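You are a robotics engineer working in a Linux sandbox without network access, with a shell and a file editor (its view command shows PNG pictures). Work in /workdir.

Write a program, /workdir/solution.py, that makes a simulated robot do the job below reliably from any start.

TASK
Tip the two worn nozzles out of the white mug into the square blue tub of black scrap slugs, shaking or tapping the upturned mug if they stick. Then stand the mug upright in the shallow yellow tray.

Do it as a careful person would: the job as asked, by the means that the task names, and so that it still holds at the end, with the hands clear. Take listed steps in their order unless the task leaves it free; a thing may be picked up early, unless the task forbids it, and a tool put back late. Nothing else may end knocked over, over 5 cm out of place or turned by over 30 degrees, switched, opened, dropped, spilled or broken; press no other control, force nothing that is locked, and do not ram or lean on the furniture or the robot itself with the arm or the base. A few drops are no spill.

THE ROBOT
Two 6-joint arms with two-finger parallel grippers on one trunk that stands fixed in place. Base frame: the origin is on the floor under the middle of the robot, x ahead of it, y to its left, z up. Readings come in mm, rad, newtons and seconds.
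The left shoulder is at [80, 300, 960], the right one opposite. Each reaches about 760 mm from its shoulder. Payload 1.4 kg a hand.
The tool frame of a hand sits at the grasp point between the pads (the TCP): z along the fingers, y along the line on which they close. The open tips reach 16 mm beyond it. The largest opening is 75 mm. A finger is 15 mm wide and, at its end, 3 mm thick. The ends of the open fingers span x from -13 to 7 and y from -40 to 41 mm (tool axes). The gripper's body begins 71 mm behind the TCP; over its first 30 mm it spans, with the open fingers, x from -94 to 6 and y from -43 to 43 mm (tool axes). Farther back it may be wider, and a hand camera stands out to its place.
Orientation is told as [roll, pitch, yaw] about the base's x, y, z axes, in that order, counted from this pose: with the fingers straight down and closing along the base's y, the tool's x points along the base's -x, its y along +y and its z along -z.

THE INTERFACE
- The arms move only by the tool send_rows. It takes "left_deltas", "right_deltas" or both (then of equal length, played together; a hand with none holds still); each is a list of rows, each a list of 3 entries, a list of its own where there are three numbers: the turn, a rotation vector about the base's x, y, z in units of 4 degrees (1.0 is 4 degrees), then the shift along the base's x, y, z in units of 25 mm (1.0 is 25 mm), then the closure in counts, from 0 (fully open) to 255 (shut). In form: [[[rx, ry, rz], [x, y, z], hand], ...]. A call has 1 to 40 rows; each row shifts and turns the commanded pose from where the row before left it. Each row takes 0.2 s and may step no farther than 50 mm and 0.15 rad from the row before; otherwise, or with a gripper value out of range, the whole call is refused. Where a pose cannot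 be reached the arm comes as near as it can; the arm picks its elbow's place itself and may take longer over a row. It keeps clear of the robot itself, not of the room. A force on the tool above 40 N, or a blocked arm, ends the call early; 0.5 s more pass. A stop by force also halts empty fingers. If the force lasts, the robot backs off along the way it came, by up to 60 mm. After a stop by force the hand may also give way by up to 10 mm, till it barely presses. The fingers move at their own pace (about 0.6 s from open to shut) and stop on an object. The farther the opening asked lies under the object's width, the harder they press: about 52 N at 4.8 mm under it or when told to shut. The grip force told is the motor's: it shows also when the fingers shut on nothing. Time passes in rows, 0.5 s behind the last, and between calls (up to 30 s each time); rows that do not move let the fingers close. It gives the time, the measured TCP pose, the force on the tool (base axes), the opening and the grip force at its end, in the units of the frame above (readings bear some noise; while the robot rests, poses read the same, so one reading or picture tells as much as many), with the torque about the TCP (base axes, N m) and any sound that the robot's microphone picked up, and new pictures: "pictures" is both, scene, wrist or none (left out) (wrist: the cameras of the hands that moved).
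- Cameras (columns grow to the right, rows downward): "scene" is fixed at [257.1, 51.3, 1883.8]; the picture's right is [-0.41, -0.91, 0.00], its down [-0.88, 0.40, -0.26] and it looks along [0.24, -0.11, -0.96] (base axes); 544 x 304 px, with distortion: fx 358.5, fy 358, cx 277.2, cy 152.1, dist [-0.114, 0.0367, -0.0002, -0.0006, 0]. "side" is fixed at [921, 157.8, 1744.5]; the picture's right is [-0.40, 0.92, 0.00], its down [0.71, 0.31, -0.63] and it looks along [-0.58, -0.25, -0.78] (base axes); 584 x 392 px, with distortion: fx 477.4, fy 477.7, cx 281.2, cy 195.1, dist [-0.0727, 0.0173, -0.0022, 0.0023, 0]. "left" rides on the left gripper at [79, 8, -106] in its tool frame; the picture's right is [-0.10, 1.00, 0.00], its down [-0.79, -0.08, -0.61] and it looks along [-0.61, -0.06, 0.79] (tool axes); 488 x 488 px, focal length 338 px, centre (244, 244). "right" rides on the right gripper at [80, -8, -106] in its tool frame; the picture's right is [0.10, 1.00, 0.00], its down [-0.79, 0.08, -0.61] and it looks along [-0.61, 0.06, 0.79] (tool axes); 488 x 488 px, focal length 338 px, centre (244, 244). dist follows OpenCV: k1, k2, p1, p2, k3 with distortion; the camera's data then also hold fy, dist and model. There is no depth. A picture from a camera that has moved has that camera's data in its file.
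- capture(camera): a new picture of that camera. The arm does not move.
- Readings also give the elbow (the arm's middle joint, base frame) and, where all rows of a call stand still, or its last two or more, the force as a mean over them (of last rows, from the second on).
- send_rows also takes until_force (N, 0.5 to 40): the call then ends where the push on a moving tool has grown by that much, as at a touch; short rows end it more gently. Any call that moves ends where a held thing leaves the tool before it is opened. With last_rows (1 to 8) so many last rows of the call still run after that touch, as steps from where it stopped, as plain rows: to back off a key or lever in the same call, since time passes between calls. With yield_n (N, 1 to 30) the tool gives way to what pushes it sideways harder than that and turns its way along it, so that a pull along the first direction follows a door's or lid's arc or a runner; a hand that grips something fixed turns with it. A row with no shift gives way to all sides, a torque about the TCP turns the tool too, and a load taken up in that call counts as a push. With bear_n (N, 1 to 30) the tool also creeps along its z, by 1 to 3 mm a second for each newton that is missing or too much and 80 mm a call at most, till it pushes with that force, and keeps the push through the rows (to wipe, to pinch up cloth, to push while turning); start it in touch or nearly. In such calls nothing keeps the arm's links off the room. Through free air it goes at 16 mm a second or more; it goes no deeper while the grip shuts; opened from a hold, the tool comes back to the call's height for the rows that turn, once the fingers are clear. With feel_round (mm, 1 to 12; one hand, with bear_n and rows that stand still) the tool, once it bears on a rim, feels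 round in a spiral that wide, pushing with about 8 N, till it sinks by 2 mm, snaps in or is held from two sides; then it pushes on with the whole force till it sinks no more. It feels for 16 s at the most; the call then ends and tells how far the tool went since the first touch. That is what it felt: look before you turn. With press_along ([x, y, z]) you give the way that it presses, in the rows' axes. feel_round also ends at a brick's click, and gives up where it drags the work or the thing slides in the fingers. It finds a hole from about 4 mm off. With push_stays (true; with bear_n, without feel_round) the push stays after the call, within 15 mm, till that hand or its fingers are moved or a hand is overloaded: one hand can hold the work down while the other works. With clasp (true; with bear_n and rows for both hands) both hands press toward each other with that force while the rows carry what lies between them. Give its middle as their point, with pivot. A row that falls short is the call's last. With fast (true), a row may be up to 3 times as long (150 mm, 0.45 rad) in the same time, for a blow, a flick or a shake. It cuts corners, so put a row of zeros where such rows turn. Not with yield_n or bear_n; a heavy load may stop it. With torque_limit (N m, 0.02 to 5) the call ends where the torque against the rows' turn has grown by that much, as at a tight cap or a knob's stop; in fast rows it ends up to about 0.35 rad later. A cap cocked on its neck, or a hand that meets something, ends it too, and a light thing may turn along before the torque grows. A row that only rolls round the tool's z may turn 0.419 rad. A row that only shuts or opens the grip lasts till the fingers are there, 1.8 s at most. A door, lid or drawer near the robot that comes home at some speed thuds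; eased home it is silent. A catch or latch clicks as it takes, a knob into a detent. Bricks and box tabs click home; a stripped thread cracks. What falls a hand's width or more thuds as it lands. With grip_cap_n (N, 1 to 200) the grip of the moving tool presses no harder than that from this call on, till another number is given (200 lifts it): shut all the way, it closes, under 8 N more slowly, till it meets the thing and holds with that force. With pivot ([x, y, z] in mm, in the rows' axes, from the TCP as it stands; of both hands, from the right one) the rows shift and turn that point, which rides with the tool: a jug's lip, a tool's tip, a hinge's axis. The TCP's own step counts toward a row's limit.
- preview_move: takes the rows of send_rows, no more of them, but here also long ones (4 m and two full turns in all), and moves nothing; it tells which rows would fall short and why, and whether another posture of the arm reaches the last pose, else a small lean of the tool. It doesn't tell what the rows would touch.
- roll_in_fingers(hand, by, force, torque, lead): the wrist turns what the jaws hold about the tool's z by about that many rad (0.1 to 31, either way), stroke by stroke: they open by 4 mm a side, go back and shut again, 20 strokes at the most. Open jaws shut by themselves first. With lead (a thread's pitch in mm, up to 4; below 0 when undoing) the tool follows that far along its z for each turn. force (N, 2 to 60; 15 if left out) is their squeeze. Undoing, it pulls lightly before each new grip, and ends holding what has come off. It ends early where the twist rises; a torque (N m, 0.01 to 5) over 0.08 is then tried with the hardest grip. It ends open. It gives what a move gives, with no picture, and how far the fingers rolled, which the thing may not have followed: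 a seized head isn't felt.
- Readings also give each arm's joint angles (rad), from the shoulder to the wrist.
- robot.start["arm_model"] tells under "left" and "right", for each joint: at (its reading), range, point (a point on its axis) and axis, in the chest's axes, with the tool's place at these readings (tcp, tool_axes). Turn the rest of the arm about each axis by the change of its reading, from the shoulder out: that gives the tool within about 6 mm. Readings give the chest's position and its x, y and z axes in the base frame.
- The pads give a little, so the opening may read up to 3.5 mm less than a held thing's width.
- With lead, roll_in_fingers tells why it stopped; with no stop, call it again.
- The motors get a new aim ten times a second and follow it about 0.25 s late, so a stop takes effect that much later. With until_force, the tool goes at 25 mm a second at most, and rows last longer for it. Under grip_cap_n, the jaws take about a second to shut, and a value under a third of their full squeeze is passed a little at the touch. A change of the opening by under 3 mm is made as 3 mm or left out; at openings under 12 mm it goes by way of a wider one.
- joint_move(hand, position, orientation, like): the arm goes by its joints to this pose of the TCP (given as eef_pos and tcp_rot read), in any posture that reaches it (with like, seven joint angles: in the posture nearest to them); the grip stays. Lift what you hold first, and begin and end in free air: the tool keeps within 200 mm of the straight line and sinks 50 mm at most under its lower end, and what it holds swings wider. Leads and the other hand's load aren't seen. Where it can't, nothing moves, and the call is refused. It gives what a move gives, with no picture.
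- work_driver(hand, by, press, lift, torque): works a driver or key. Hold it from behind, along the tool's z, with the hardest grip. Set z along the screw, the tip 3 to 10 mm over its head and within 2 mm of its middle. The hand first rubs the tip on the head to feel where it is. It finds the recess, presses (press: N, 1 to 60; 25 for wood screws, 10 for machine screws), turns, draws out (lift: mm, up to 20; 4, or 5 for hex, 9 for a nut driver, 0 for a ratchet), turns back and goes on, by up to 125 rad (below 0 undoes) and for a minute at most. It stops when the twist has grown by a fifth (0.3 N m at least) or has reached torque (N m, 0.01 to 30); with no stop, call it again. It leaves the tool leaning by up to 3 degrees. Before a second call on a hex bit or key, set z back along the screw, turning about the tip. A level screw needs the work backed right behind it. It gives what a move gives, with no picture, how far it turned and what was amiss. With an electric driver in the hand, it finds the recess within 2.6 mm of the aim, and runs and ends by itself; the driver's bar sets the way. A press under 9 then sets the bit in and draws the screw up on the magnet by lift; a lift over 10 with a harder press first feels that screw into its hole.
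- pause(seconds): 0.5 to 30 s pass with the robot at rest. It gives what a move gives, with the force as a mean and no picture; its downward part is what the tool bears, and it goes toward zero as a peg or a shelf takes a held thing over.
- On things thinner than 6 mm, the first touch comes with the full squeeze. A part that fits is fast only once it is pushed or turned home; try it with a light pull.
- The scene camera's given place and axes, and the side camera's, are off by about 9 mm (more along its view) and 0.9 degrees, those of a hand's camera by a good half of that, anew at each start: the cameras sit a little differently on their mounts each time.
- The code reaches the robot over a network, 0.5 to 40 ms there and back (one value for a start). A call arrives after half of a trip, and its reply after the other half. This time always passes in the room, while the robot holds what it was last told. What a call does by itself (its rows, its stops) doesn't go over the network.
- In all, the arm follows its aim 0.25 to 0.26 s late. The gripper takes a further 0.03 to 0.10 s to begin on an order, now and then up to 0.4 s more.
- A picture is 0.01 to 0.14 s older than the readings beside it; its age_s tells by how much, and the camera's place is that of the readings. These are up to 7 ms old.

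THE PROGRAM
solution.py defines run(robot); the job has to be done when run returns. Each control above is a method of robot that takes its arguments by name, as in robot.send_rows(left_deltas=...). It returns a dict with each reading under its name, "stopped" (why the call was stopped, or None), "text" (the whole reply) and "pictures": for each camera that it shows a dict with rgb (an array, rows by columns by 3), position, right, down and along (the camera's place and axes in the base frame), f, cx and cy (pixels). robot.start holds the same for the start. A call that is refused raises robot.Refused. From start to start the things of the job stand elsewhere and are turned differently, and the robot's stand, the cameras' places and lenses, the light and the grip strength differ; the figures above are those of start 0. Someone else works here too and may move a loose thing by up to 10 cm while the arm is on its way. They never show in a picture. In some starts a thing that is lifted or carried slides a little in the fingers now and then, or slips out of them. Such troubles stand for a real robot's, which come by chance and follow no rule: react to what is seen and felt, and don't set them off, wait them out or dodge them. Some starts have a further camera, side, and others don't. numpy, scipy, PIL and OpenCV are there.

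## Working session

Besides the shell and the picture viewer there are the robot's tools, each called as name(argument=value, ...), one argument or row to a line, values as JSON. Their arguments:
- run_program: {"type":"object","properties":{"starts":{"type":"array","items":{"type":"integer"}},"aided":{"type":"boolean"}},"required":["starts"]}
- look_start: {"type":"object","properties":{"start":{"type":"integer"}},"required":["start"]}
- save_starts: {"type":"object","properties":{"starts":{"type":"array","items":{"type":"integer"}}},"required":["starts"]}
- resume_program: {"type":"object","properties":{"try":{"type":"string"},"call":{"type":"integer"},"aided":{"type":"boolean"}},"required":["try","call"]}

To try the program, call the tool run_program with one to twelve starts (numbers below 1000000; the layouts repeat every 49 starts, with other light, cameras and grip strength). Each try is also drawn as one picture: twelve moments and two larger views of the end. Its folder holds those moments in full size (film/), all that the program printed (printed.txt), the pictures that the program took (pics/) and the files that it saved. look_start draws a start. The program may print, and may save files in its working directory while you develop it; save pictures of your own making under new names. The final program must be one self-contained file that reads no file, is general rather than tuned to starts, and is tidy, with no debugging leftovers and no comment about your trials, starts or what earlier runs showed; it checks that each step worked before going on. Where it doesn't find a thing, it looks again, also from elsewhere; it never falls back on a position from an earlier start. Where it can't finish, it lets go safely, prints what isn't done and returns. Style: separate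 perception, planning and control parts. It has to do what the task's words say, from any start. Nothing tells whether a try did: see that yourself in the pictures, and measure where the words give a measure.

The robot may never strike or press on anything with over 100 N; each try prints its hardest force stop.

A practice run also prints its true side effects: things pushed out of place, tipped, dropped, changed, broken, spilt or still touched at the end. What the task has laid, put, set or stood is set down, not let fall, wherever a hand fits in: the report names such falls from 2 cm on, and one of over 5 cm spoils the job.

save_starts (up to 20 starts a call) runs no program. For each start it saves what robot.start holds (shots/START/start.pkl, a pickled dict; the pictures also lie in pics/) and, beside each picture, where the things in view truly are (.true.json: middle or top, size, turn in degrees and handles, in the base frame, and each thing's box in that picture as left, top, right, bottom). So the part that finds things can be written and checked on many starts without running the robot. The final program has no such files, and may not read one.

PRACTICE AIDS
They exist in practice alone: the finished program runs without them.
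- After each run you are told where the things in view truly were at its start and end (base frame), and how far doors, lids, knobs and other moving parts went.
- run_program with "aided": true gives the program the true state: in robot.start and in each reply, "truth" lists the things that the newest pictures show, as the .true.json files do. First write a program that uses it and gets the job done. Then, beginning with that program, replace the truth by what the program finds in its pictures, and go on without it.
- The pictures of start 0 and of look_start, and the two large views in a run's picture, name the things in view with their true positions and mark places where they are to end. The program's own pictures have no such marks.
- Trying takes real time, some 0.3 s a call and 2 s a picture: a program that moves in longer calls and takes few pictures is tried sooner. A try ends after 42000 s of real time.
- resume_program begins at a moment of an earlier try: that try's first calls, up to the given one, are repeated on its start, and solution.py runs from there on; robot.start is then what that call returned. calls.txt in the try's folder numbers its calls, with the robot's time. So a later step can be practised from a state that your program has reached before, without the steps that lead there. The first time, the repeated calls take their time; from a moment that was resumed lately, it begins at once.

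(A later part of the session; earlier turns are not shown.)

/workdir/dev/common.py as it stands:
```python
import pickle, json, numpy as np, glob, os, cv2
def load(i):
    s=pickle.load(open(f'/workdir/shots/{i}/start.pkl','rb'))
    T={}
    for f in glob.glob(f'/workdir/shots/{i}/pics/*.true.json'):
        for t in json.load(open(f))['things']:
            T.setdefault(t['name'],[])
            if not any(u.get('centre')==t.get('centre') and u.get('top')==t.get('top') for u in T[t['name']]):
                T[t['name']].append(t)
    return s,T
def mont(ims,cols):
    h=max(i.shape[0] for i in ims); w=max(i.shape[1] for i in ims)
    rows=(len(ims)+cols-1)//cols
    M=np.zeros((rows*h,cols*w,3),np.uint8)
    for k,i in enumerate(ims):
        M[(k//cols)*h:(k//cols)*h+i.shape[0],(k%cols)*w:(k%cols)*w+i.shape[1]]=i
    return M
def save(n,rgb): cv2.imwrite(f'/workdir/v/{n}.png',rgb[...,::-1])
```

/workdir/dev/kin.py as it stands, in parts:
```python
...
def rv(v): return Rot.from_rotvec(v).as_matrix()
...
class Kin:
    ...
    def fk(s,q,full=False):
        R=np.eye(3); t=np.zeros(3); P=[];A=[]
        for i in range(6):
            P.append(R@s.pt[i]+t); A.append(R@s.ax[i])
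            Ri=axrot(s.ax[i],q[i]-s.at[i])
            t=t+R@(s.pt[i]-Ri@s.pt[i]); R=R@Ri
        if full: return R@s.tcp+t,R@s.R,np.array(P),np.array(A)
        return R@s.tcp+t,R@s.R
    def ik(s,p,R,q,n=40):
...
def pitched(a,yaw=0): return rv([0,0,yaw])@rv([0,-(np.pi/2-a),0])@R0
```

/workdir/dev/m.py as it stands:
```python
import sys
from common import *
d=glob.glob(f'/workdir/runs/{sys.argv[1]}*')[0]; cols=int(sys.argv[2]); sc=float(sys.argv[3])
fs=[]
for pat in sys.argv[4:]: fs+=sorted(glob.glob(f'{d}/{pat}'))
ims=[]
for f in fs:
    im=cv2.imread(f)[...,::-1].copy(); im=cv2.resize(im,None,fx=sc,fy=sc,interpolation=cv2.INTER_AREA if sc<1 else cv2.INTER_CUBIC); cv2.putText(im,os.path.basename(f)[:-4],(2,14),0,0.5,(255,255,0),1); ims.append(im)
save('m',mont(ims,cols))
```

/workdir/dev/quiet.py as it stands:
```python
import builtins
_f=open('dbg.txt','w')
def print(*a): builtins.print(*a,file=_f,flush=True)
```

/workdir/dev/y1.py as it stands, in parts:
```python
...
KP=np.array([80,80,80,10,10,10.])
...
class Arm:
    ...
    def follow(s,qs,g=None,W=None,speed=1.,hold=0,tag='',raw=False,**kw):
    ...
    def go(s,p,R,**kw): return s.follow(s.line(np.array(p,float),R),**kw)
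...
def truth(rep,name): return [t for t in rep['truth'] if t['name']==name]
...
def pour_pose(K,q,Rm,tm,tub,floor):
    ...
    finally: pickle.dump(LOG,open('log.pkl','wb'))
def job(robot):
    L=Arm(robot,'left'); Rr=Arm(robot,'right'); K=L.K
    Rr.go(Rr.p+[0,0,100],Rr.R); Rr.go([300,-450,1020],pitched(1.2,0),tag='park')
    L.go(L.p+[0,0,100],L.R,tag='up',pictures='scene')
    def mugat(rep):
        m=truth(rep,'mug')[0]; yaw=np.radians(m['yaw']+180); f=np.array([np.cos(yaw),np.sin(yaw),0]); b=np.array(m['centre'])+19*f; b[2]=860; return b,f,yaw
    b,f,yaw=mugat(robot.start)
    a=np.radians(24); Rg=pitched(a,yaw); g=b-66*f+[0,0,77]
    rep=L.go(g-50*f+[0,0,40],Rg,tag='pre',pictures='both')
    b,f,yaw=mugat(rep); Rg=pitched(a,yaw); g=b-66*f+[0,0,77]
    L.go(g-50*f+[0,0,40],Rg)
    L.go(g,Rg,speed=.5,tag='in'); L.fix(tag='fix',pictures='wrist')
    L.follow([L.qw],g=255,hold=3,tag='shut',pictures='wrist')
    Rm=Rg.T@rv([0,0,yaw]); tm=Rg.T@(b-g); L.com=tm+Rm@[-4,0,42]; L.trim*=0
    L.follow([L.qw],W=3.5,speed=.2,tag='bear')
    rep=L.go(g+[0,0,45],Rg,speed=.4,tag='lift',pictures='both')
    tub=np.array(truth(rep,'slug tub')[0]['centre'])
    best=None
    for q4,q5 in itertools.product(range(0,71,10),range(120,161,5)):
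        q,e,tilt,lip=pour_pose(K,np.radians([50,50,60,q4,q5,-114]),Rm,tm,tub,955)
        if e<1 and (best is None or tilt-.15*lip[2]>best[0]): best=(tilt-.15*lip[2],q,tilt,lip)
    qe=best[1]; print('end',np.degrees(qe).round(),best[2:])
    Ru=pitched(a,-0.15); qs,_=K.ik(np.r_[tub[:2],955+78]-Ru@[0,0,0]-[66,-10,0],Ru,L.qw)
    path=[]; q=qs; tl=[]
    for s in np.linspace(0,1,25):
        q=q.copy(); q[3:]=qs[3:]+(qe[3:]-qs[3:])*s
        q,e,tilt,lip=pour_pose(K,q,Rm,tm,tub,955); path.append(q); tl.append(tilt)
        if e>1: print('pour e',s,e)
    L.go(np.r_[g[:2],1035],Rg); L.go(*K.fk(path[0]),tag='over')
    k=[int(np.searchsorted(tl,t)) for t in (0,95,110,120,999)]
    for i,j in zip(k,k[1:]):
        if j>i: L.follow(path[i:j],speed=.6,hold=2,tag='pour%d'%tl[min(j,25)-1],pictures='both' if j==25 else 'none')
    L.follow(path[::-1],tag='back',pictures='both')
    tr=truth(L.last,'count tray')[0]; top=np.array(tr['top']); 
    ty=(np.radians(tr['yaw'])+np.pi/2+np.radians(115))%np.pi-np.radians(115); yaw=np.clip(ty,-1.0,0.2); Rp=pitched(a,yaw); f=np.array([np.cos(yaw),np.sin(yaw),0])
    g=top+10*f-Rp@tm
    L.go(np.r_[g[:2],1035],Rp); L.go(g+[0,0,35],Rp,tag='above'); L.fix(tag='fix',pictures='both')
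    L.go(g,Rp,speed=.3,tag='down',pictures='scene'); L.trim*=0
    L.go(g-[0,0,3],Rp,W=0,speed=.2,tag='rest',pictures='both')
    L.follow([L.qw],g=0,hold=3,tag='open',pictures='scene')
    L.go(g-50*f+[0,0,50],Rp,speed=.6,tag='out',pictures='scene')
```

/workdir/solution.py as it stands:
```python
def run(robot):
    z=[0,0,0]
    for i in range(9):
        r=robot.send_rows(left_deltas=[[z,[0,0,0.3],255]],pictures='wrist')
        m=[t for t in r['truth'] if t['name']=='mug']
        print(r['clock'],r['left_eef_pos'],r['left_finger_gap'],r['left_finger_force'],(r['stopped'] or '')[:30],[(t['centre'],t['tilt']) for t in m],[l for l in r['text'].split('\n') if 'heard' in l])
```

resume_program(
  try="runs/006_start33",
  call=10,
  aided=true,
)

```text
start 33: the program ran to its end; ended at 24 s after 9 calls; force stops 0; side effects: mug tipped; picture: runs/007_start33/film.png
truly, at the start (base frame, mm): mug middle [502.0, 35.0, 907.0], turned 180.0 degrees; slug tub middle [530.0, -255.0, 895.0], turned -90.0 degrees; flush nozzle middle [535.0, 35.0, 877.0], turned -90.0 degrees; flush nozzle middle [505.0, 35.0, 877.0], turned -90.0 degrees; count tray top [520.0, -100.0, 864.0], turned -90.0 degrees; cross slug middle [488.0, -269.0, 871.0], turned -177.0 degrees; spline slug middle [493.0, -235.0, 885.0], turned -29.0 degrees; round slug middle [514.0, -296.0, 871.0], turned -155.0 degrees; square slug middle [523.0, -257.0, 871.0], turned 73.0 degrees; hexagon slug middle [517.0, -211.0, 871.0], turned 85.0 degrees; oval slug middle [547.0, -283.0, 871.0], turned 177.0 degrees; round slug middle [547.0, -230.0, 871.0], turned 15.0 degrees; star slug middle [570.0, -253.0, 871.0], turned 87.0 degrees; counting tray middle [520.0, -100.0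, 875.0], turned -90.0 degrees; wire cutter three length handwheel middle [327.0, -10.0, 787.0], turned to 0.0 degrees (shut 0.0, open 360.0); shop rag middle [650.0, -460.0, 687.0], its own corners [[563.0, -381.0, 686.0], [562.0, -541.0, 686.0], [739.0, -549.0, 686.0], [738.0, -372.0, 686.0]], 99% lying open
truly, at the end (base frame, mm): mug middle [413.0, 78.0, 890.0], turned -129.0 degrees; slug tub middle [530.0, -255.0, 895.0], turned -90.0 degrees; flush nozzle middle [439.0, 72.0, 873.0], turned 94.0 degrees; count tray top [520.0, -100.0, 864.0], turned -90.0 degrees; counting tray middle [520.0, -100.0, 875.0], turned -90.0 degrees; cross slug middle [488.0, -269.0, 871.0], turned -177.0 degrees; round slug middle [514.0, -296.0, 871.0], turned -155.0 degrees; wire cutter three length handwheel middle [327.0, -10.0, 787.0], turned to 0.0 degrees (shut 0.0, open 360.0); hexagon slug middle [517.0, -211.0, 871.0], turned 85.0 degrees; spline slug middle [493.0, -235.0, 885.0], turned -29.0 degrees; square slug middle [523.0, -257.0, 871.0], turned 73.0 degrees; round slug middle [547.0, -230.0, 871.0], turned 15.0 degrees; oval slug middle [547.0, -283.0, 871.0], turned 177.0 degrees; wire cutter three toggle clamp middle [766.0, -140.0, 1092.0], turned to -0.0 degrees (shut 0.0, open 72.0); star slug middle [570.0, -253.0, 871.0], turned 87.0 degrees; wire cutter three clamp arm middle [838.0, -140.0, 1077.0], turned to 1.0 degrees (shut 0.0, open 72.0)
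truly, parts that move: wire cutter three length handwheel turns from 0 (shut) to 360 (open) degrees: 0 at the start, 0 to 0 on the way, 0 at the end; wire cutter three toggle clamp turns from 0 (shut) to 72 (open) degrees: -0 at the start, -0 to -0 on the way, -0 at the end; wire cutter three clamp arm turns from 0 (shut) to 72 (open) degrees: 1 at the start, 1 to 1 on the way, 1 at the end
18.0 [454.7, 34.5, 981.8] 13.9 55.3  [([501.0, 36.0, 949.0], 1)] []
18.7 [455.7, 34.5, 990.1] 13.9 55.4  [([502.0, 35.0, 957.0], 1)] []
19.4 [456.1, 33.7, 998.0] 13.9 54.8  [([502.0, 35.0, 965.0], 1)] []
20.2 [455.7, 32.7, 1004.3] 13.9 54.9  [([502.0, 35.0, 971.0], 1)] []
21.2 [461.8, 30.3, 1029.2] 0.0 35.1 stopped in row 1 (left hand):  [([420.0, 77.0, 891.0], 86)] []
21.9 [461.6, 29.5, 1032.1] 0.0 34.6  [([413.0, 78.0, 890.0], 89)] []
22.6 [462.3, 28.6, 1039.1] 0.0 35.4  [([413.0, 78.0, 890.0], 89)] []
23.4 [462.3, 28.3, 1044.8] 0.0 35.7  [([413.0, 78.0, 890.0], 89)] []
24.1 [462.8, 28.6, 1050.6] 0.0 35.3  [([413.0, 78.0, 890.0], 89)] []
```

```bash
cd /workdir/dev; python3 - <<'EOF'
s=open('y1.py').read()
s=s[:s.index('def job(robot):')]
s+='''
def job(robot):
    L=Arm(robot,'left'); Rr=Arm(robot,'right'); K=L.K
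    Rr.go(Rr.p+[0,0,100],Rr.R); Rr.go([300,-450,1020],pitched(1.2,0),tag='park')
    L.go(L.p+[0,0,100],L.R,tag='up')
    m=truth(robot.start,'mug')[0]; b=np.array(m['centre'])+[19,0,0]; b[2]=860
    yaw=np.arctan2(b[1]+37-300,b[0]-60); a=np.radians(32); Rg=pitched(a,yaw); f=np.array([np.cos(yaw),np.sin(yaw),0]); n=np.array([-f[1],f[0],0])
    g=b+36*n+4*f+[0,0,88]
    L.go(g-60*f+[0,0,70],Rg,tag='pre',g=130,pictures='wrist')
    L.go(g-10*f+[0,0,40],Rg,tag='pre',pictures='wrist')
    L.go(g,Rg,speed=.4,tag='in',pictures='wrist')
    L.follow([L.qw],g=255,hold=3,tag='shut',pictures='both')
    Rm=Rg.T@rv([0,0,0]); tm=Rg.T@(b-g); L.com=tm+Rm@[-4,0,42]; L.trim*=0
    L.follow([L.qw],W=3.5,speed=.2,tag='bear')
    rep=L.go(g+[0,0,40],Rg,speed=.4,tag='lift',pictures='both')
    rep=L.go(g+[0,0,100],Rg,speed=.4,tag='lift',pictures='both')
    if rep['left_finger_gap']<1: return
    tub=np.array(truth(robot.start,'slug tub')[0]['centre'])
    best=None
    for q4,q5 in itertools.product(range(0,71,10),range(100,161,5)):
        q,e,tilt,lip=pour_pose(K,np.radians([50,50,60,q4,q5,-114]),Rm,tm,tub,955)
        if e<1 and (best is None or tilt-.15*lip[2]>best[0]): best=(tilt-.15*lip[2],q,tilt,lip)
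    qe=best[1]; print('end',np.degrees(qe).round(),best[2:])
    Ru=pitched(a,-0.6); qs,_=K.ik(np.r_[tub[:2],955]-Ru@tm,Ru,L.qw)
    path=[]; q=qs; tl=[]
    for s in np.linspace(0,1,25):
        q=q.copy(); q[3:]=qs[3:]+(qe[3:]-qs[3:])*s
        q,e,tilt,lip=pour_pose(K,q,Rm,tm,tub,955); path.append(q); tl.append(tilt)
        if e>1: print('pour e',s,e)
    L.go(*K.fk(path[0]),tag='over',pictures='both')
    k=[int(np.searchsorted(tl,t)) for t in (0,95,110,120,999)]
    for i,j in zip(k,k[1:]):
        if j>i: L.follow(path[i:j],speed=.6,hold=2,tag='pour%d'%tl[min(j,25)-1],pictures='both')
    robot.capture(camera='side')
    L.follow(path[::-1],tag='back',pictures='both')
'''
open('y2.py','w').write(s)
EOF
cat kin.py quiet.py y2.py > ../solution.py
```

```text
(no output)
```

run_program(
  starts=[33,1],
  aided=true,
)

```text
start 33: the program ran to its end; ended at 34 s after 15 calls; force stops 0; side effects: count tray was pushed out of place; mug is still touched; picture: runs/008_start33/film.png
truly, at the start (base frame, mm): mug middle [502.0, 35.0, 907.0], turned 180.0 degrees; slug tub middle [530.0, -255.0, 895.0], turned -90.0 degrees; flush nozzle middle [535.0, 35.0, 877.0], turned -90.0 degrees; flush nozzle middle [505.0, 35.0, 877.0], turned -90.0 degrees; count tray top [520.0, -100.0, 864.0], turned -90.0 degrees; cross slug middle [488.0, -269.0, 871.0], turned -177.0 degrees; spline slug middle [493.0, -235.0, 885.0], turned -29.0 degrees; round slug middle [514.0, -296.0, 871.0], turned -155.0 degrees; square slug middle [523.0, -257.0, 871.0], turned 73.0 degrees; hexagon slug middle [517.0, -211.0, 871.0], turned 85.0 degrees; oval slug middle [547.0, -283.0, 871.0], turned 177.0 degrees; round slug middle [547.0, -230.0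, 871.0], turned 15.0 degrees; star slug middle [570.0, -253.0, 871.0], turned 87.0 degrees; counting tray middle [520.0, -100.0, 875.0], turned -90.0 degrees; wire cutter three length handwheel middle [327.0, -10.0, 787.0], turned to 0.0 degrees (shut 0.0, open 360.0); shop rag middle [650.0, -460.0, 687.0], its own corners [[563.0, -381.0, 686.0], [562.0, -541.0, 686.0], [739.0, -549.0, 686.0], [738.0, -372.0, 686.0]], 99% lying open
truly, at the end (base frame, mm): mug middle [499.0, -182.0, 915.0], turned -175.0 degrees; slug tub middle [537.0, -295.0, 895.0], turned -88.0 degrees; flush nozzle middle [566.0, -240.0, 873.0], turned -106.0 degrees; count tray top [507.0, -154.0, 864.0], turned -90.0 degrees; counting tray middle [507.0, -154.0, 875.0], turned -90.0 degrees; hexagon slug middle [522.0, -251.0, 871.0], turned 87.0 degrees; round slug middle [553.0, -269.0, 871.0], turned 17.0 degrees; spline slug middle [499.0, -275.0, 885.0], turned -27.0 degrees; square slug middle [530.0, -296.0, 871.0], turned 75.0 degrees; star slug middle [577.0, -292.0, 871.0], turned 89.0 degrees; cross slug middle [495.0, -310.0, 871.0], turned -175.0 degrees; oval slug middle [555.0, -322.0, 871.0], turned 179.0 degrees; round slug middle [523.0, -336.0, 871.0], turned -153.0 degrees; wire cutter three toggle clamp middle [766.0, -140.0, 1092.0], turned to -0.0 degrees (shut 0.0, open 72.0); wire cutter three length handwheel middle [327.0, -10.0, 787.0], turned to 0.0 degrees (shut 0.0, open 360.0); wire cutter three clamp arm middle [838.0, -140.0, 1077.0], turned to 1.0 degrees (shut 0.0, open 72.0)
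truly, parts that move: wire cutter three length handwheel turns from 0 (shut) to 360 (open) degrees: 0 at the start, 0 to 0 on the way, 0 at the end; wire cutter three toggle clamp turns from 0 (shut) to 72 (open) degrees: -0 at the start, -0 to -0 on the way, -0 at the end; wire cutter three clamp arm turns from 0 (shut) to 72 (open) degrees: 1 at the start, 1 to 1 on the way, 1 at the end

start 1: the program ran to its end; ended at 38 s after 17 calls; force stops 0; side effects: mug is still touched; picture: runs/008_start1/film.png
truly, at the start (base frame, mm): mug middle [502.0, 204.0, 907.0], turned 180.0 degrees; slug tub middle [466.0, -114.0, 895.0], turned -56.0 degrees; flush nozzle middle [535.0, 204.0, 877.0], turned -90.0 degrees; flush nozzle middle [505.0, 204.0, 877.0], turned -90.0 degrees; count tray top [520.0, 69.0, 864.0], turned -90.0 degrees; cross slug middle [439.0, -149.0, 871.0], turned -143.0 degrees; round slug middle [475.0, -157.0, 871.0], turned -121.0 degrees; spline slug middle [424.0, -118.0, 885.0], turned 4.0 degrees; square slug middle [461.0, -120.0, 871.0], turned 107.0 degrees; oval slug middle [496.0, -128.0, 871.0], turned -150.0 degrees; hexagon slug middle [431.0, -85.0, 871.0], turned 118.0 degrees; round slug middle [466.0, -84.0, 871.0], turned 49.0 degrees; star slug middle [499.0, -91.0, 871.0], turned 121.0 degrees; counting tray middle [520.0, 69.0, 875.0], turned -90.0 degrees; wire cutter three length handwheel middle [327.0, 40.0, 787.0], turned to 0.0 degrees (shut 0.0, open 360.0); shop rag middle [650.0, -410.0, 687.0], its own corners [[563.0, -331.0, 686.0], [562.0, -491.0, 686.0], [739.0, -499.0, 686.0], [738.0, -322.0, 686.0]], 99% lying open
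truly, at the end (base frame, mm): mug middle [457.0, -106.0, 991.0], turned 161.0 degrees; slug tub middle [466.0, -114.0, 895.0], turned -56.0 degrees; flush nozzle middle [434.0, -178.0, 877.0], turned 47.0 degrees; count tray top [520.0, 69.0, 864.0], turned -90.0 degrees; star slug middle [499.0, -91.0, 871.0], turned 121.0 degrees; round slug middle [466.0, -84.0, 871.0], turned 49.0 degrees; spline slug middle [424.0, -118.0, 885.0], turned 4.0 degrees; oval slug middle [496.0, -128.0, 871.0], turned -150.0 degrees; square slug middle [461.0, -120.0, 871.0], turned 107.0 degrees; hexagon slug middle [431.0, -85.0, 871.0], turned 118.0 degrees; round slug middle [475.0, -157.0, 871.0], turned -121.0 degrees; cross slug middle [439.0, -149.0, 871.0], turned -143.0 degrees; counting tray middle [520.0, 69.0, 875.0], turned -90.0 degrees; wire cutter three toggle clamp middle [766.0, -90.0, 1092.0], turned to -0.0 degrees (shut 0.0, open 72.0); wire cutter three length handwheel middle [327.0, 40.0, 787.0], turned to 0.0 degrees (shut 0.0, open 360.0); wire cutter three clamp arm middle [838.0, -90.0, 1077.0], turned to 1.0 degrees (shut 0.0, open 72.0)
truly, parts that move: wire cutter three length handwheel turns from 0 (shut) to 360 (open) degrees: 0 at the start, 0 to 0 on the way, 0 at the end; wire cutter three toggle clamp turns from 0 (shut) to 72 (open) degrees: -0 at the start, -0 to -0 on the way, -0 at the end; wire cutter three clamp arm turns from 0 (shut) to 72 (open) degrees: 1 at the start, 1 to 1 on the way, 1 at the end
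```

```bash
cd /workdir/runs; for s in 33 1; do echo == $s; cut -c1-170 008_start$s/dbg.txt | sed -n '9,40p'; done; cd ../dev; python3 m.py 008_start1 5 0.66 'pics/00[1-9]*left.png' 'pics/01*left.png' 'pics/0[1-9]*side.png'
```

```text
== 33
       mug [502, 35, 907] y180 t0 h[ 71. -68. -39.] | zle [535, 35, 877] y-90 t0 | zle [505, 35, 877] y-90 t0
shut l t 12.4 at [541.  65. 955.] err [ 0. -1.  7.] [-0.6 -0.6 -0.3] gap 7.8  
       mug [508, 31, 908] y-172 t1 h[ 65. -75. -30.] | zle [542, 35, 878] y-79 t1 | zle [512, 31, 877] y-83 t1
bear l t 14.3 at [542.  64. 956.] err [ 1. -2.  8.] [-0.7 -0.9 -0.1] gap 7.8  
lift l t 15.8 at [540.  65. 980.] err [-0. -0. -7.] [-0.1  0.5 -0.1] gap 7.4  
       mug [507, 32, 931] y-172 t1 h[ 68. -75. -27.] | zle [541, 38, 900] y-78 t1 | zle [511, 33, 900] y-82 t1
lift l t 17.6 at [ 542.   65. 1040.] err [ 1. -1. -8.] [-0.   0.5 -0. ] gap 7.4  
       mug [508, 31, 990] y-172 t1 h[ 69. -75. -27.] | zle [542, 37, 960] y-78 t1 | zle [512, 32, 959] y-82 t1
end [  57.   74.   26.    0.  110. -114.] (np.float64(107.39730950390279), array([ 552.91798119, -248.37996476,  963.78010568]))
pour e 0.0 137.93491315294148
pour e 0.041666666666666664 135.30409869938637
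pour e 0.08333333333333333 139.29920666954706
pour e 0.125 148.5830774953797
pour e 0.16666666666666666 150.21850995359694
pour e 0.20833333333333331 150.3159643493774
pour e 0.25 149.42827705629486
pour e 0.29166666666666663 147.86464686048942
pour e 0.3333333333333333 145.8306817294407
pour e 0.375 143.47754034697653
pour e 0.41666666666666663 140.93116125537597
pour e 0.4583333333333333 138.3145414054312
pour e 0.5 135.7701890917541
pour e 0.5416666666666666 133.49051395214474
pour e 0.5833333333333333 131.77227185750928
pour e 0.625 110.10577444326668
pour e 0.6666666666666666 81.52355640070652
pour e 0.7083333333333333 67.76830568740957
pour e 0.75 56.68472399047312
pour e 0.7916666666666666 44.65630516457486
pour e 0.8333333333333333 31.266699998606327
pour e 0.875 17.22105640340851
over l t 20.9 at [ 522. -154.  968.] err [22. 10. 55.] [-3.3 -6.1  2.3] gap 7.4  
== 1
       mug [502, 204, 907] y180 t0 h[ 74. -46. -46.] | zle [535, 204, 877] y-90 t0 | zle [505, 204, 877] y-90 t0
shut l t 12.6 at [530. 240. 954.] err [1. 1. 6.] [-0.1 -0.7  0.1] gap 9.0  
       mug [508, 203, 908] y-173 t1 h[ 68. -52. -40.] | zle [511, 203, 878] y-83 t1
bear l t 14.3 at [533. 240. 956.] err [3. 1. 9.] [-0.2 -1.4  0.2] gap 9.0  
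lift l t 15.9 at [530. 240. 981.] err [ 1.  0. -7.] [0.  0.1 0.1] gap 9.0  
       mug [506, 203, 934] y-173 t1 h[ 71. -52. -39.] | zle [541, 208, 903] y-79 t1 | zle [510, 204, 903] y-83 t1
lift l t 17.6 at [ 532.  239. 1042.] err [ 2. -0. -6.] [0.  0.1 0.1] gap 9.0  
       mug [508, 203, 994] y-173 t1 h[ 71. -52. -39.] | zle [512, 204, 964] y-83 t1
end [  63.   72.   19.   50.  160. -114.] (np.float64(129.94858759319405), array([ 481.97673027, -103.43118874,  998.67706113]))
over l t 20.5 at [ 490.  -85. 1050.] err [0. 1. 8.] [-1. -1. -0.] gap 9.0  
       mug [453, -105, 999] y159 t1 h[ 75. -50. -39.] | zle [457, -106, 968] y-110 t1
pour92 l t 26.7 at [ 503. -104. 1030.] err [-0.  2.  9.] [-1.5 -0.6 -0.1] gap 8.8  
       mug [501, -44, 997] y143 t89 h[ 66. -61. -33.] | zle [517, -19, 984] y139 t91
pour108 l t 29.0 at [ 497. -122. 1022.] err [2. 2. 4.] [-1.1 -0.1  0.2] gap 8.8  
       mug [501, -58, 1008] y147 t105 h[ 63. -61. -32.] | zle [450, -194, 874] y147 t0
pour117 l t 31.0 at [ 491. -133. 1030.] err [1. 2. 2.] [-0.8  0.1  0.2] gap 8.8  
       mug [496, -70, 1028] y152 t114 h[ 60. -59. -31.] | zle [450, -194, 874] y147 t0
pour129 l t 33.1 at [ 482. -142. 1044.] err [0. 3. 7.] [-1.1 -0.1  0.1] gap 8.8  
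       mug [489, -85, 1059] y164 t127 h[ 58. -57. -31.] | zle [450, -194, 874] y147 t0
back l t 38.3 at [ 493.  -85. 1043.] err [ 4.  1. -0.] [ 0.  -0.1  0.2] gap 8.6  
       mug [457, -106, 991] y161 t1 h[ 75. -51. -36.] | zle [434, -178, 877] y47 t142
```

View /workdir/v/m.png

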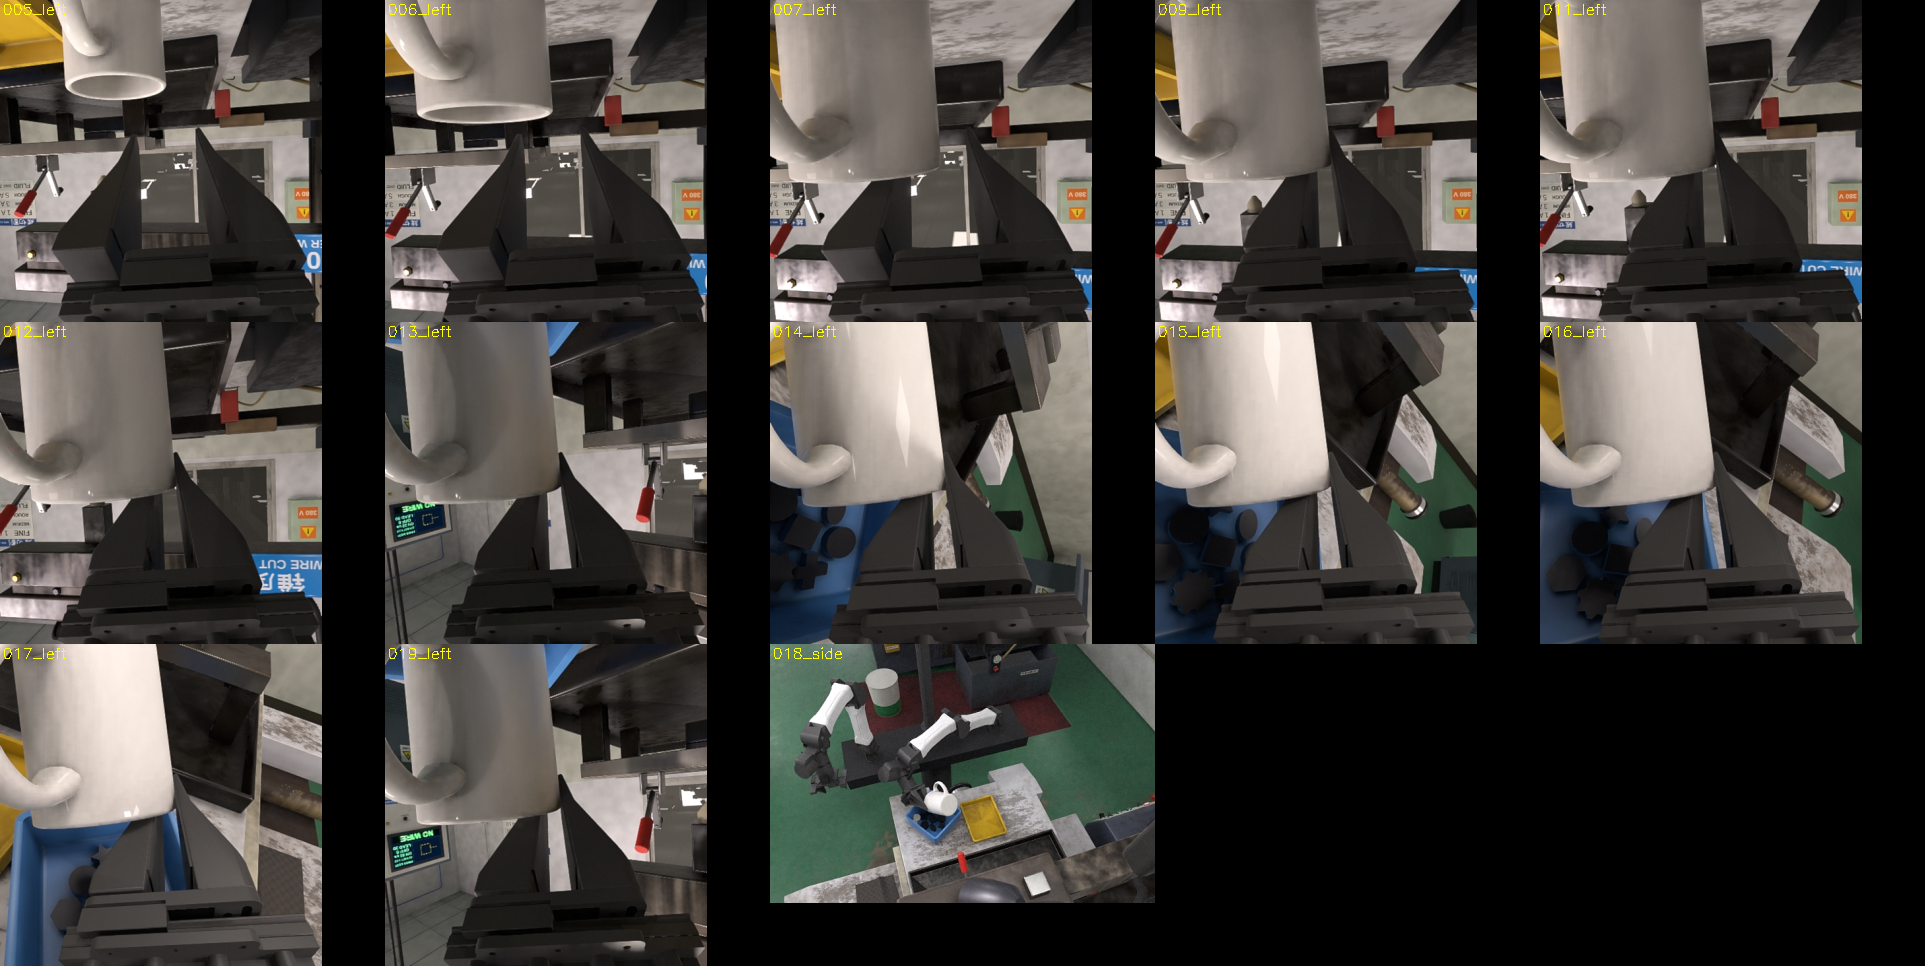

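```bash
cd /workdir/dev
python3 - <<'EOF'
s=open('y1.py').read()
s=s[:s.index('def job(robot):')]
s+='''
def look_pose(K,target,dist,elev,off=0.3,dyaw=0):
    target=np.array(target,float); d=target-K.pt[0]; yaw=np.arctan2(d[1],d[0])+dyaw; f=np.array([np.cos(yaw),np.sin(yaw),0])
    cam=target-dist*(np.cos(elev)*f-[0,0,np.sin(elev)]); R=pitched(elev-off+np.radians(37.6),yaw)
    return cam-R@[81,0,-105],R
def job(robot):
    A={k:Arm(robot,k) for k in('left','right')}
    V=[]
    rep=robot.start
    park={}
    for k,a in A.items():
        a.go(a.p+[0,0,100],a.R); sg=1 if k=='left' else -1
        a.go([300,450*sg,1050],pitched(1.1,0),pictures='scene' if k=='right' else 'none'); park[k]=a.qw
    V.append(a.last); V.append(robot.capture(camera='side'))
    T=robot.start['truth']+a.last['truth']+V[-1]['truth']; g=lambda n:np.array([t for t in T if t['name']==n][-1]['centre'])
    mug=g('mug')+[19,0,0]; tub=g('slug tub'); tray=g('counting tray')
    for k,a in A.items():
        for tgt,dist,el,off,dy in((tray,380,.85,.3,0),(tub,340,.8,.3,0),(tub,300,.5,.4,0.3),(tray,300,.55,.4,-.3),(mug,300,.85,.3,0),(mug+[0,0,45],220,.45,.38,0)):
            p,R=look_pose(a.K,tgt,dist,el,off,dy); q,e=a.K.ik(p,R,np.radians([0,20,90,30,90,0]),100)
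            print(k,p.round(),np.degrees(q).round(),round(e,1))
            if e>1 or q[3]>1.48 or q[2]<.5: continue
            V.append(a.follow([q],pictures='wrist'))
        a.go(a.p+[0,0,50],a.R); a.follow([park[k]])
    pickle.dump((robot.start,V),open('views.pkl','wb'))
'''
open('y3.py','w').write(s)
EOF
cat kin.py quiet.py y3.py > ../solution.py
```

```text
(no output)
```

run_program(
  starts=[8,33,19],
  aided=true,
)

```text
start 8: the program ran to its end; ended at 34 s after 17 calls; force stops 0; side effects: none; picture: runs/009_start8/film.png
truly, at the start (base frame, mm): mug middle [552.0, 254.0, 907.0], turned 180.0 degrees; slug tub middle [495.0, -110.0, 895.0], turned 176.0 degrees; flush nozzle middle [555.0, 254.0, 877.0], turned -90.0 degrees; count tray top [500.0, 91.0, 864.0], turned 102.0 degrees; star slug middle [494.0, -150.0, 871.0], turned -7.0 degrees; oval slug middle [465.0, -125.0, 871.0], turned 83.0 degrees; round slug middle [519.0, -128.0, 871.0], turned -79.0 degrees; round slug middle [456.0, -91.0, 871.0], turned 111.0 degrees; square slug middle [494.0, -103.0, 871.0], turned -21.0 degrees; wire cutter three length handwheel middle [377.0, 90.0, 787.0], turned to 0.0 degrees (shut 0.0, open 360.0); counting tray middle [500.0, 91.0, 875.0], turned 102.0 degrees; hexagon slug middle [540.0, -100.0, 871.0], turned -10.0 degrees; spline slug middle [518.0, -74.0, 885.0], turned -123.0 degrees; shop rag middle [700.0, -360.0, 687.0], its own corners [[613.0, -281.0, 686.0], [612.0, -441.0, 686.0], [789.0, -449.0, 686.0], [788.0, -272.0, 686.0]], 99% lying open
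truly, at the end (base frame, mm): mug middle [552.0, 254.0, 907.0], turned 180.0 degrees; slug tub middle [495.0, -110.0, 895.0], turned 176.0 degrees; flush nozzle middle [555.0, 254.0, 877.0], turned -90.0 degrees; count tray top [500.0, 91.0, 864.0], turned 102.0 degrees; star slug middle [494.0, -150.0, 871.0], turned -7.0 degrees; oval slug middle [465.0, -125.0, 871.0], turned 83.0 degrees; round slug middle [519.0, -128.0, 871.0], turned -79.0 degrees; round slug middle [456.0, -91.0, 871.0], turned 111.0 degrees; square slug middle [494.0, -103.0, 871.0], turned -21.0 degrees
truly, parts that move: wire cutter three length handwheel turns from 0 (shut) to 360 (open) degrees: 0 at the start, 0 to 0 on the way, 0 at the end; wire cutter three toggle clamp turns from 0 (shut) to 72 (open) degrees: -0 at the start, -0 to -0 on the way, -0 at the end

start 33: the program ran to its end; ended at 32 s after 16 calls; force stops 0; side effects: none; picture: runs/009_start33/film.png
truly, at the start (base frame, mm): mug middle [502.0, 35.0, 907.0], turned 180.0 degrees; slug tub middle [530.0, -255.0, 895.0], turned -90.0 degrees; flush nozzle middle [535.0, 35.0, 877.0], turned -90.0 degrees; flush nozzle middle [505.0, 35.0, 877.0], turned -90.0 degrees; count tray top [520.0, -100.0, 864.0], turned -90.0 degrees; cross slug middle [488.0, -269.0, 871.0], turned -177.0 degrees; spline slug middle [493.0, -235.0, 885.0], turned -29.0 degrees; round slug middle [514.0, -296.0, 871.0], turned -155.0 degrees; square slug middle [523.0, -257.0, 871.0], turned 73.0 degrees; hexagon slug middle [517.0, -211.0, 871.0], turned 85.0 degrees; oval slug middle [547.0, -283.0, 871.0], turned 177.0 degrees; round slug middle [547.0, -230.0, 871.0], turned 15.0 degrees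; star slug middle [570.0, -253.0, 871.0], turned 87.0 degrees; counting tray middle [520.0, -100.0, 875.0], turned -90.0 degrees; wire cutter three length handwheel middle [327.0, -10.0, 787.0], turned to 0.0 degrees (shut 0.0, open 360.0); shop rag middle [650.0, -460.0, 687.0], its own corners [[563.0, -381.0, 686.0], [562.0, -541.0, 686.0], [739.0, -549.0, 686.0], [738.0, -372.0, 686.0]], 99% lying open
truly, at the end (base frame, mm): mug middle [502.0, 35.0, 907.0], turned 180.0 degrees; slug tub middle [530.0, -255.0, 895.0], turned -90.0 degrees; flush nozzle middle [535.0, 35.0, 877.0], turned -90.0 degrees; flush nozzle middle [505.0, 35.0, 877.0], turned -90.0 degrees; count tray top [520.0, -100.0, 864.0], turned -90.0 degrees; cross slug middle [488.0, -269.0, 871.0], turned -177.0 degrees; round slug middle [514.0, -296.0, 871.0], turned -155.0 degrees; spline slug middle [493.0, -235.0, 885.0], turned -29.0 degrees; square slug middle [523.0, -257.0, 871.0], turned 73.0 degrees; oval slug middle [547.0, -283.0, 871.0], turned 177.0 degrees; hexagon slug middle [517.0, -211.0, 871.0], turned 85.0 degrees; round slug middle [547.0, -230.0, 871.0], turned 15.0 degrees; star slug middle [570.0, -253.0, 871.0], turned 87.0 degrees; counting tray middle [520.0, -100.0, 875.0], turned -90.0 degrees
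truly, parts that move: wire cutter three length handwheel turns from 0 (shut) to 360 (open) degrees: 0 at the start, 0 to 0 on the way, 0 at the end; wire cutter three toggle clamp turns from 0 (shut) to 72 (open) degrees: -0 at the start, -0 to -0 on the way, -0 at the end

start 19: the program ran to its end; ended at 33 s after 16 calls; force stops 0; side effects: none; picture: runs/009_start19/film.png
truly, at the start (base frame, mm): mug middle [502.0, 250.0, 907.0], turned 180.0 degrees; slug tub middle [494.0, -136.0, 895.0], turned -90.0 degrees; flush nozzle middle [535.0, 250.0, 877.0], turned -90.0 degrees; flush nozzle middle [505.0, 250.0, 877.0], turned -90.0 degrees; count tray top [537.0, 74.0, 864.0], turned 14.0 degrees; round slug middle [478.0, -177.0, 871.0], turned -155.0 degrees; cross slug middle [452.0, -150.0, 871.0], turned -177.0 degrees; oval slug middle [511.0, -164.0, 871.0], turned 176.0 degrees; square slug middle [487.0, -138.0, 871.0], turned 73.0 degrees; spline slug middle [457.0, -115.0, 885.0], turned -30.0 degrees; star slug middle [534.0, -135.0, 871.0], turned 87.0 degrees; round slug middle [511.0, -111.0, 871.0], turned 15.0 degrees; hexagon slug middle [481.0, -92.0, 871.0], turned 84.0 degrees; wire cutter three length handwheel middle [327.0, 90.0, 787.0], turned to 0.0 degrees (shut 0.0, open 360.0); counting tray middle [537.0, 74.0, 875.0], turned 14.0 degrees; shop rag middle [650.0, -360.0, 687.0], its own corners [[563.0, -281.0, 686.0], [562.0, -441.0, 686.0], [739.0, -449.0, 686.0], [738.0, -272.0, 686.0]], 99% lying open
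truly, at the end (base frame, mm): mug middle [502.0, 250.0, 907.0], turned 180.0 degrees; slug tub middle [494.0, -136.0, 895.0], turned -90.0 degrees; flush nozzle middle [535.0, 250.0, 877.0], turned -90.0 degrees; flush nozzle middle [505.0, 250.0, 877.0], turned -90.0 degrees; count tray top [537.0, 74.0, 864.0], turned 14.0 degrees; round slug middle [478.0, -177.0, 871.0], turned -155.0 degrees; cross slug middle [452.0, -150.0, 871.0], turned -177.0 degrees; oval slug middle [511.0, -164.0, 871.0], turned 176.0 degrees; spline slug middle [457.0, -115.0, 885.0], turned -30.0 degrees; square slug middle [487.0, -138.0, 871.0], turned 73.0 degrees; wire cutter three length handwheel middle [327.0, 90.0, 787.0], turned to 0.0 degrees (shut 0.0, open 360.0); star slug middle [534.0, -135.0, 871.0], turned 87.0 degrees
truly, parts that move: wire cutter three length handwheel turns from 0 (shut) to 360 (open) degrees: 0 at the start, 0 to 0 on the way, 0 at the end; wire cutter three toggle clamp turns from 0 (shut) to 72 (open) degrees: -0 at the start, -0 to -0 on the way, -0 at the end
```

```bash
cd /workdir/dev; grep -E '^(left|right)' ../runs/009_start8/dbg.txt; python3 m.py 009_start8 4 0.8 'pics/00[1-9]*left.png' 'pics/0[1-9]*left.png' 'pics/0[1-9]*right.png'
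```

```text
left [ 376.  150. 1091.] [25. 13. 64. 82. 90. -0.] 0.0
left [ 407.  -27. 1075.] [43. 43. 25. 83. 90. -0.] 30.9
left [ 377.  -52. 1026.] [ 53.  15.  86.  35. 109.  19.] 0.0
left [ 408.  175. 1012.] [ 13.  -5. 110.  35.  70. -22.] 0.0
left [ 486.  262. 1063.] [ 5. 33. 43. 84. 90. -0.] 0.0
left [ 505.  260. 1039.] [ 5.  5. 97. 30. 90. -0.] 0.0
right [ 397.   -0. 1091.] [42. 40. 25. 84. 90.  0.] 46.7
right [ 385. -158. 1075.] [24.  9. 73. 74. 90.  0.] 0.0
right [ 396. -196. 1026.] [ 10. -11. 113.  36.  68. -23.] 0.0
right [ 387.   39. 1012.] [ 51.  16.  86.  37. 108.  20.] 0.0
right [ 513.  192. 1063.] [47. 63.  8. 85. 90.  0.] 107.3
right [ 526.  206. 1039.] [47. 57. 25. 48. 90.  0.] 42.7
```

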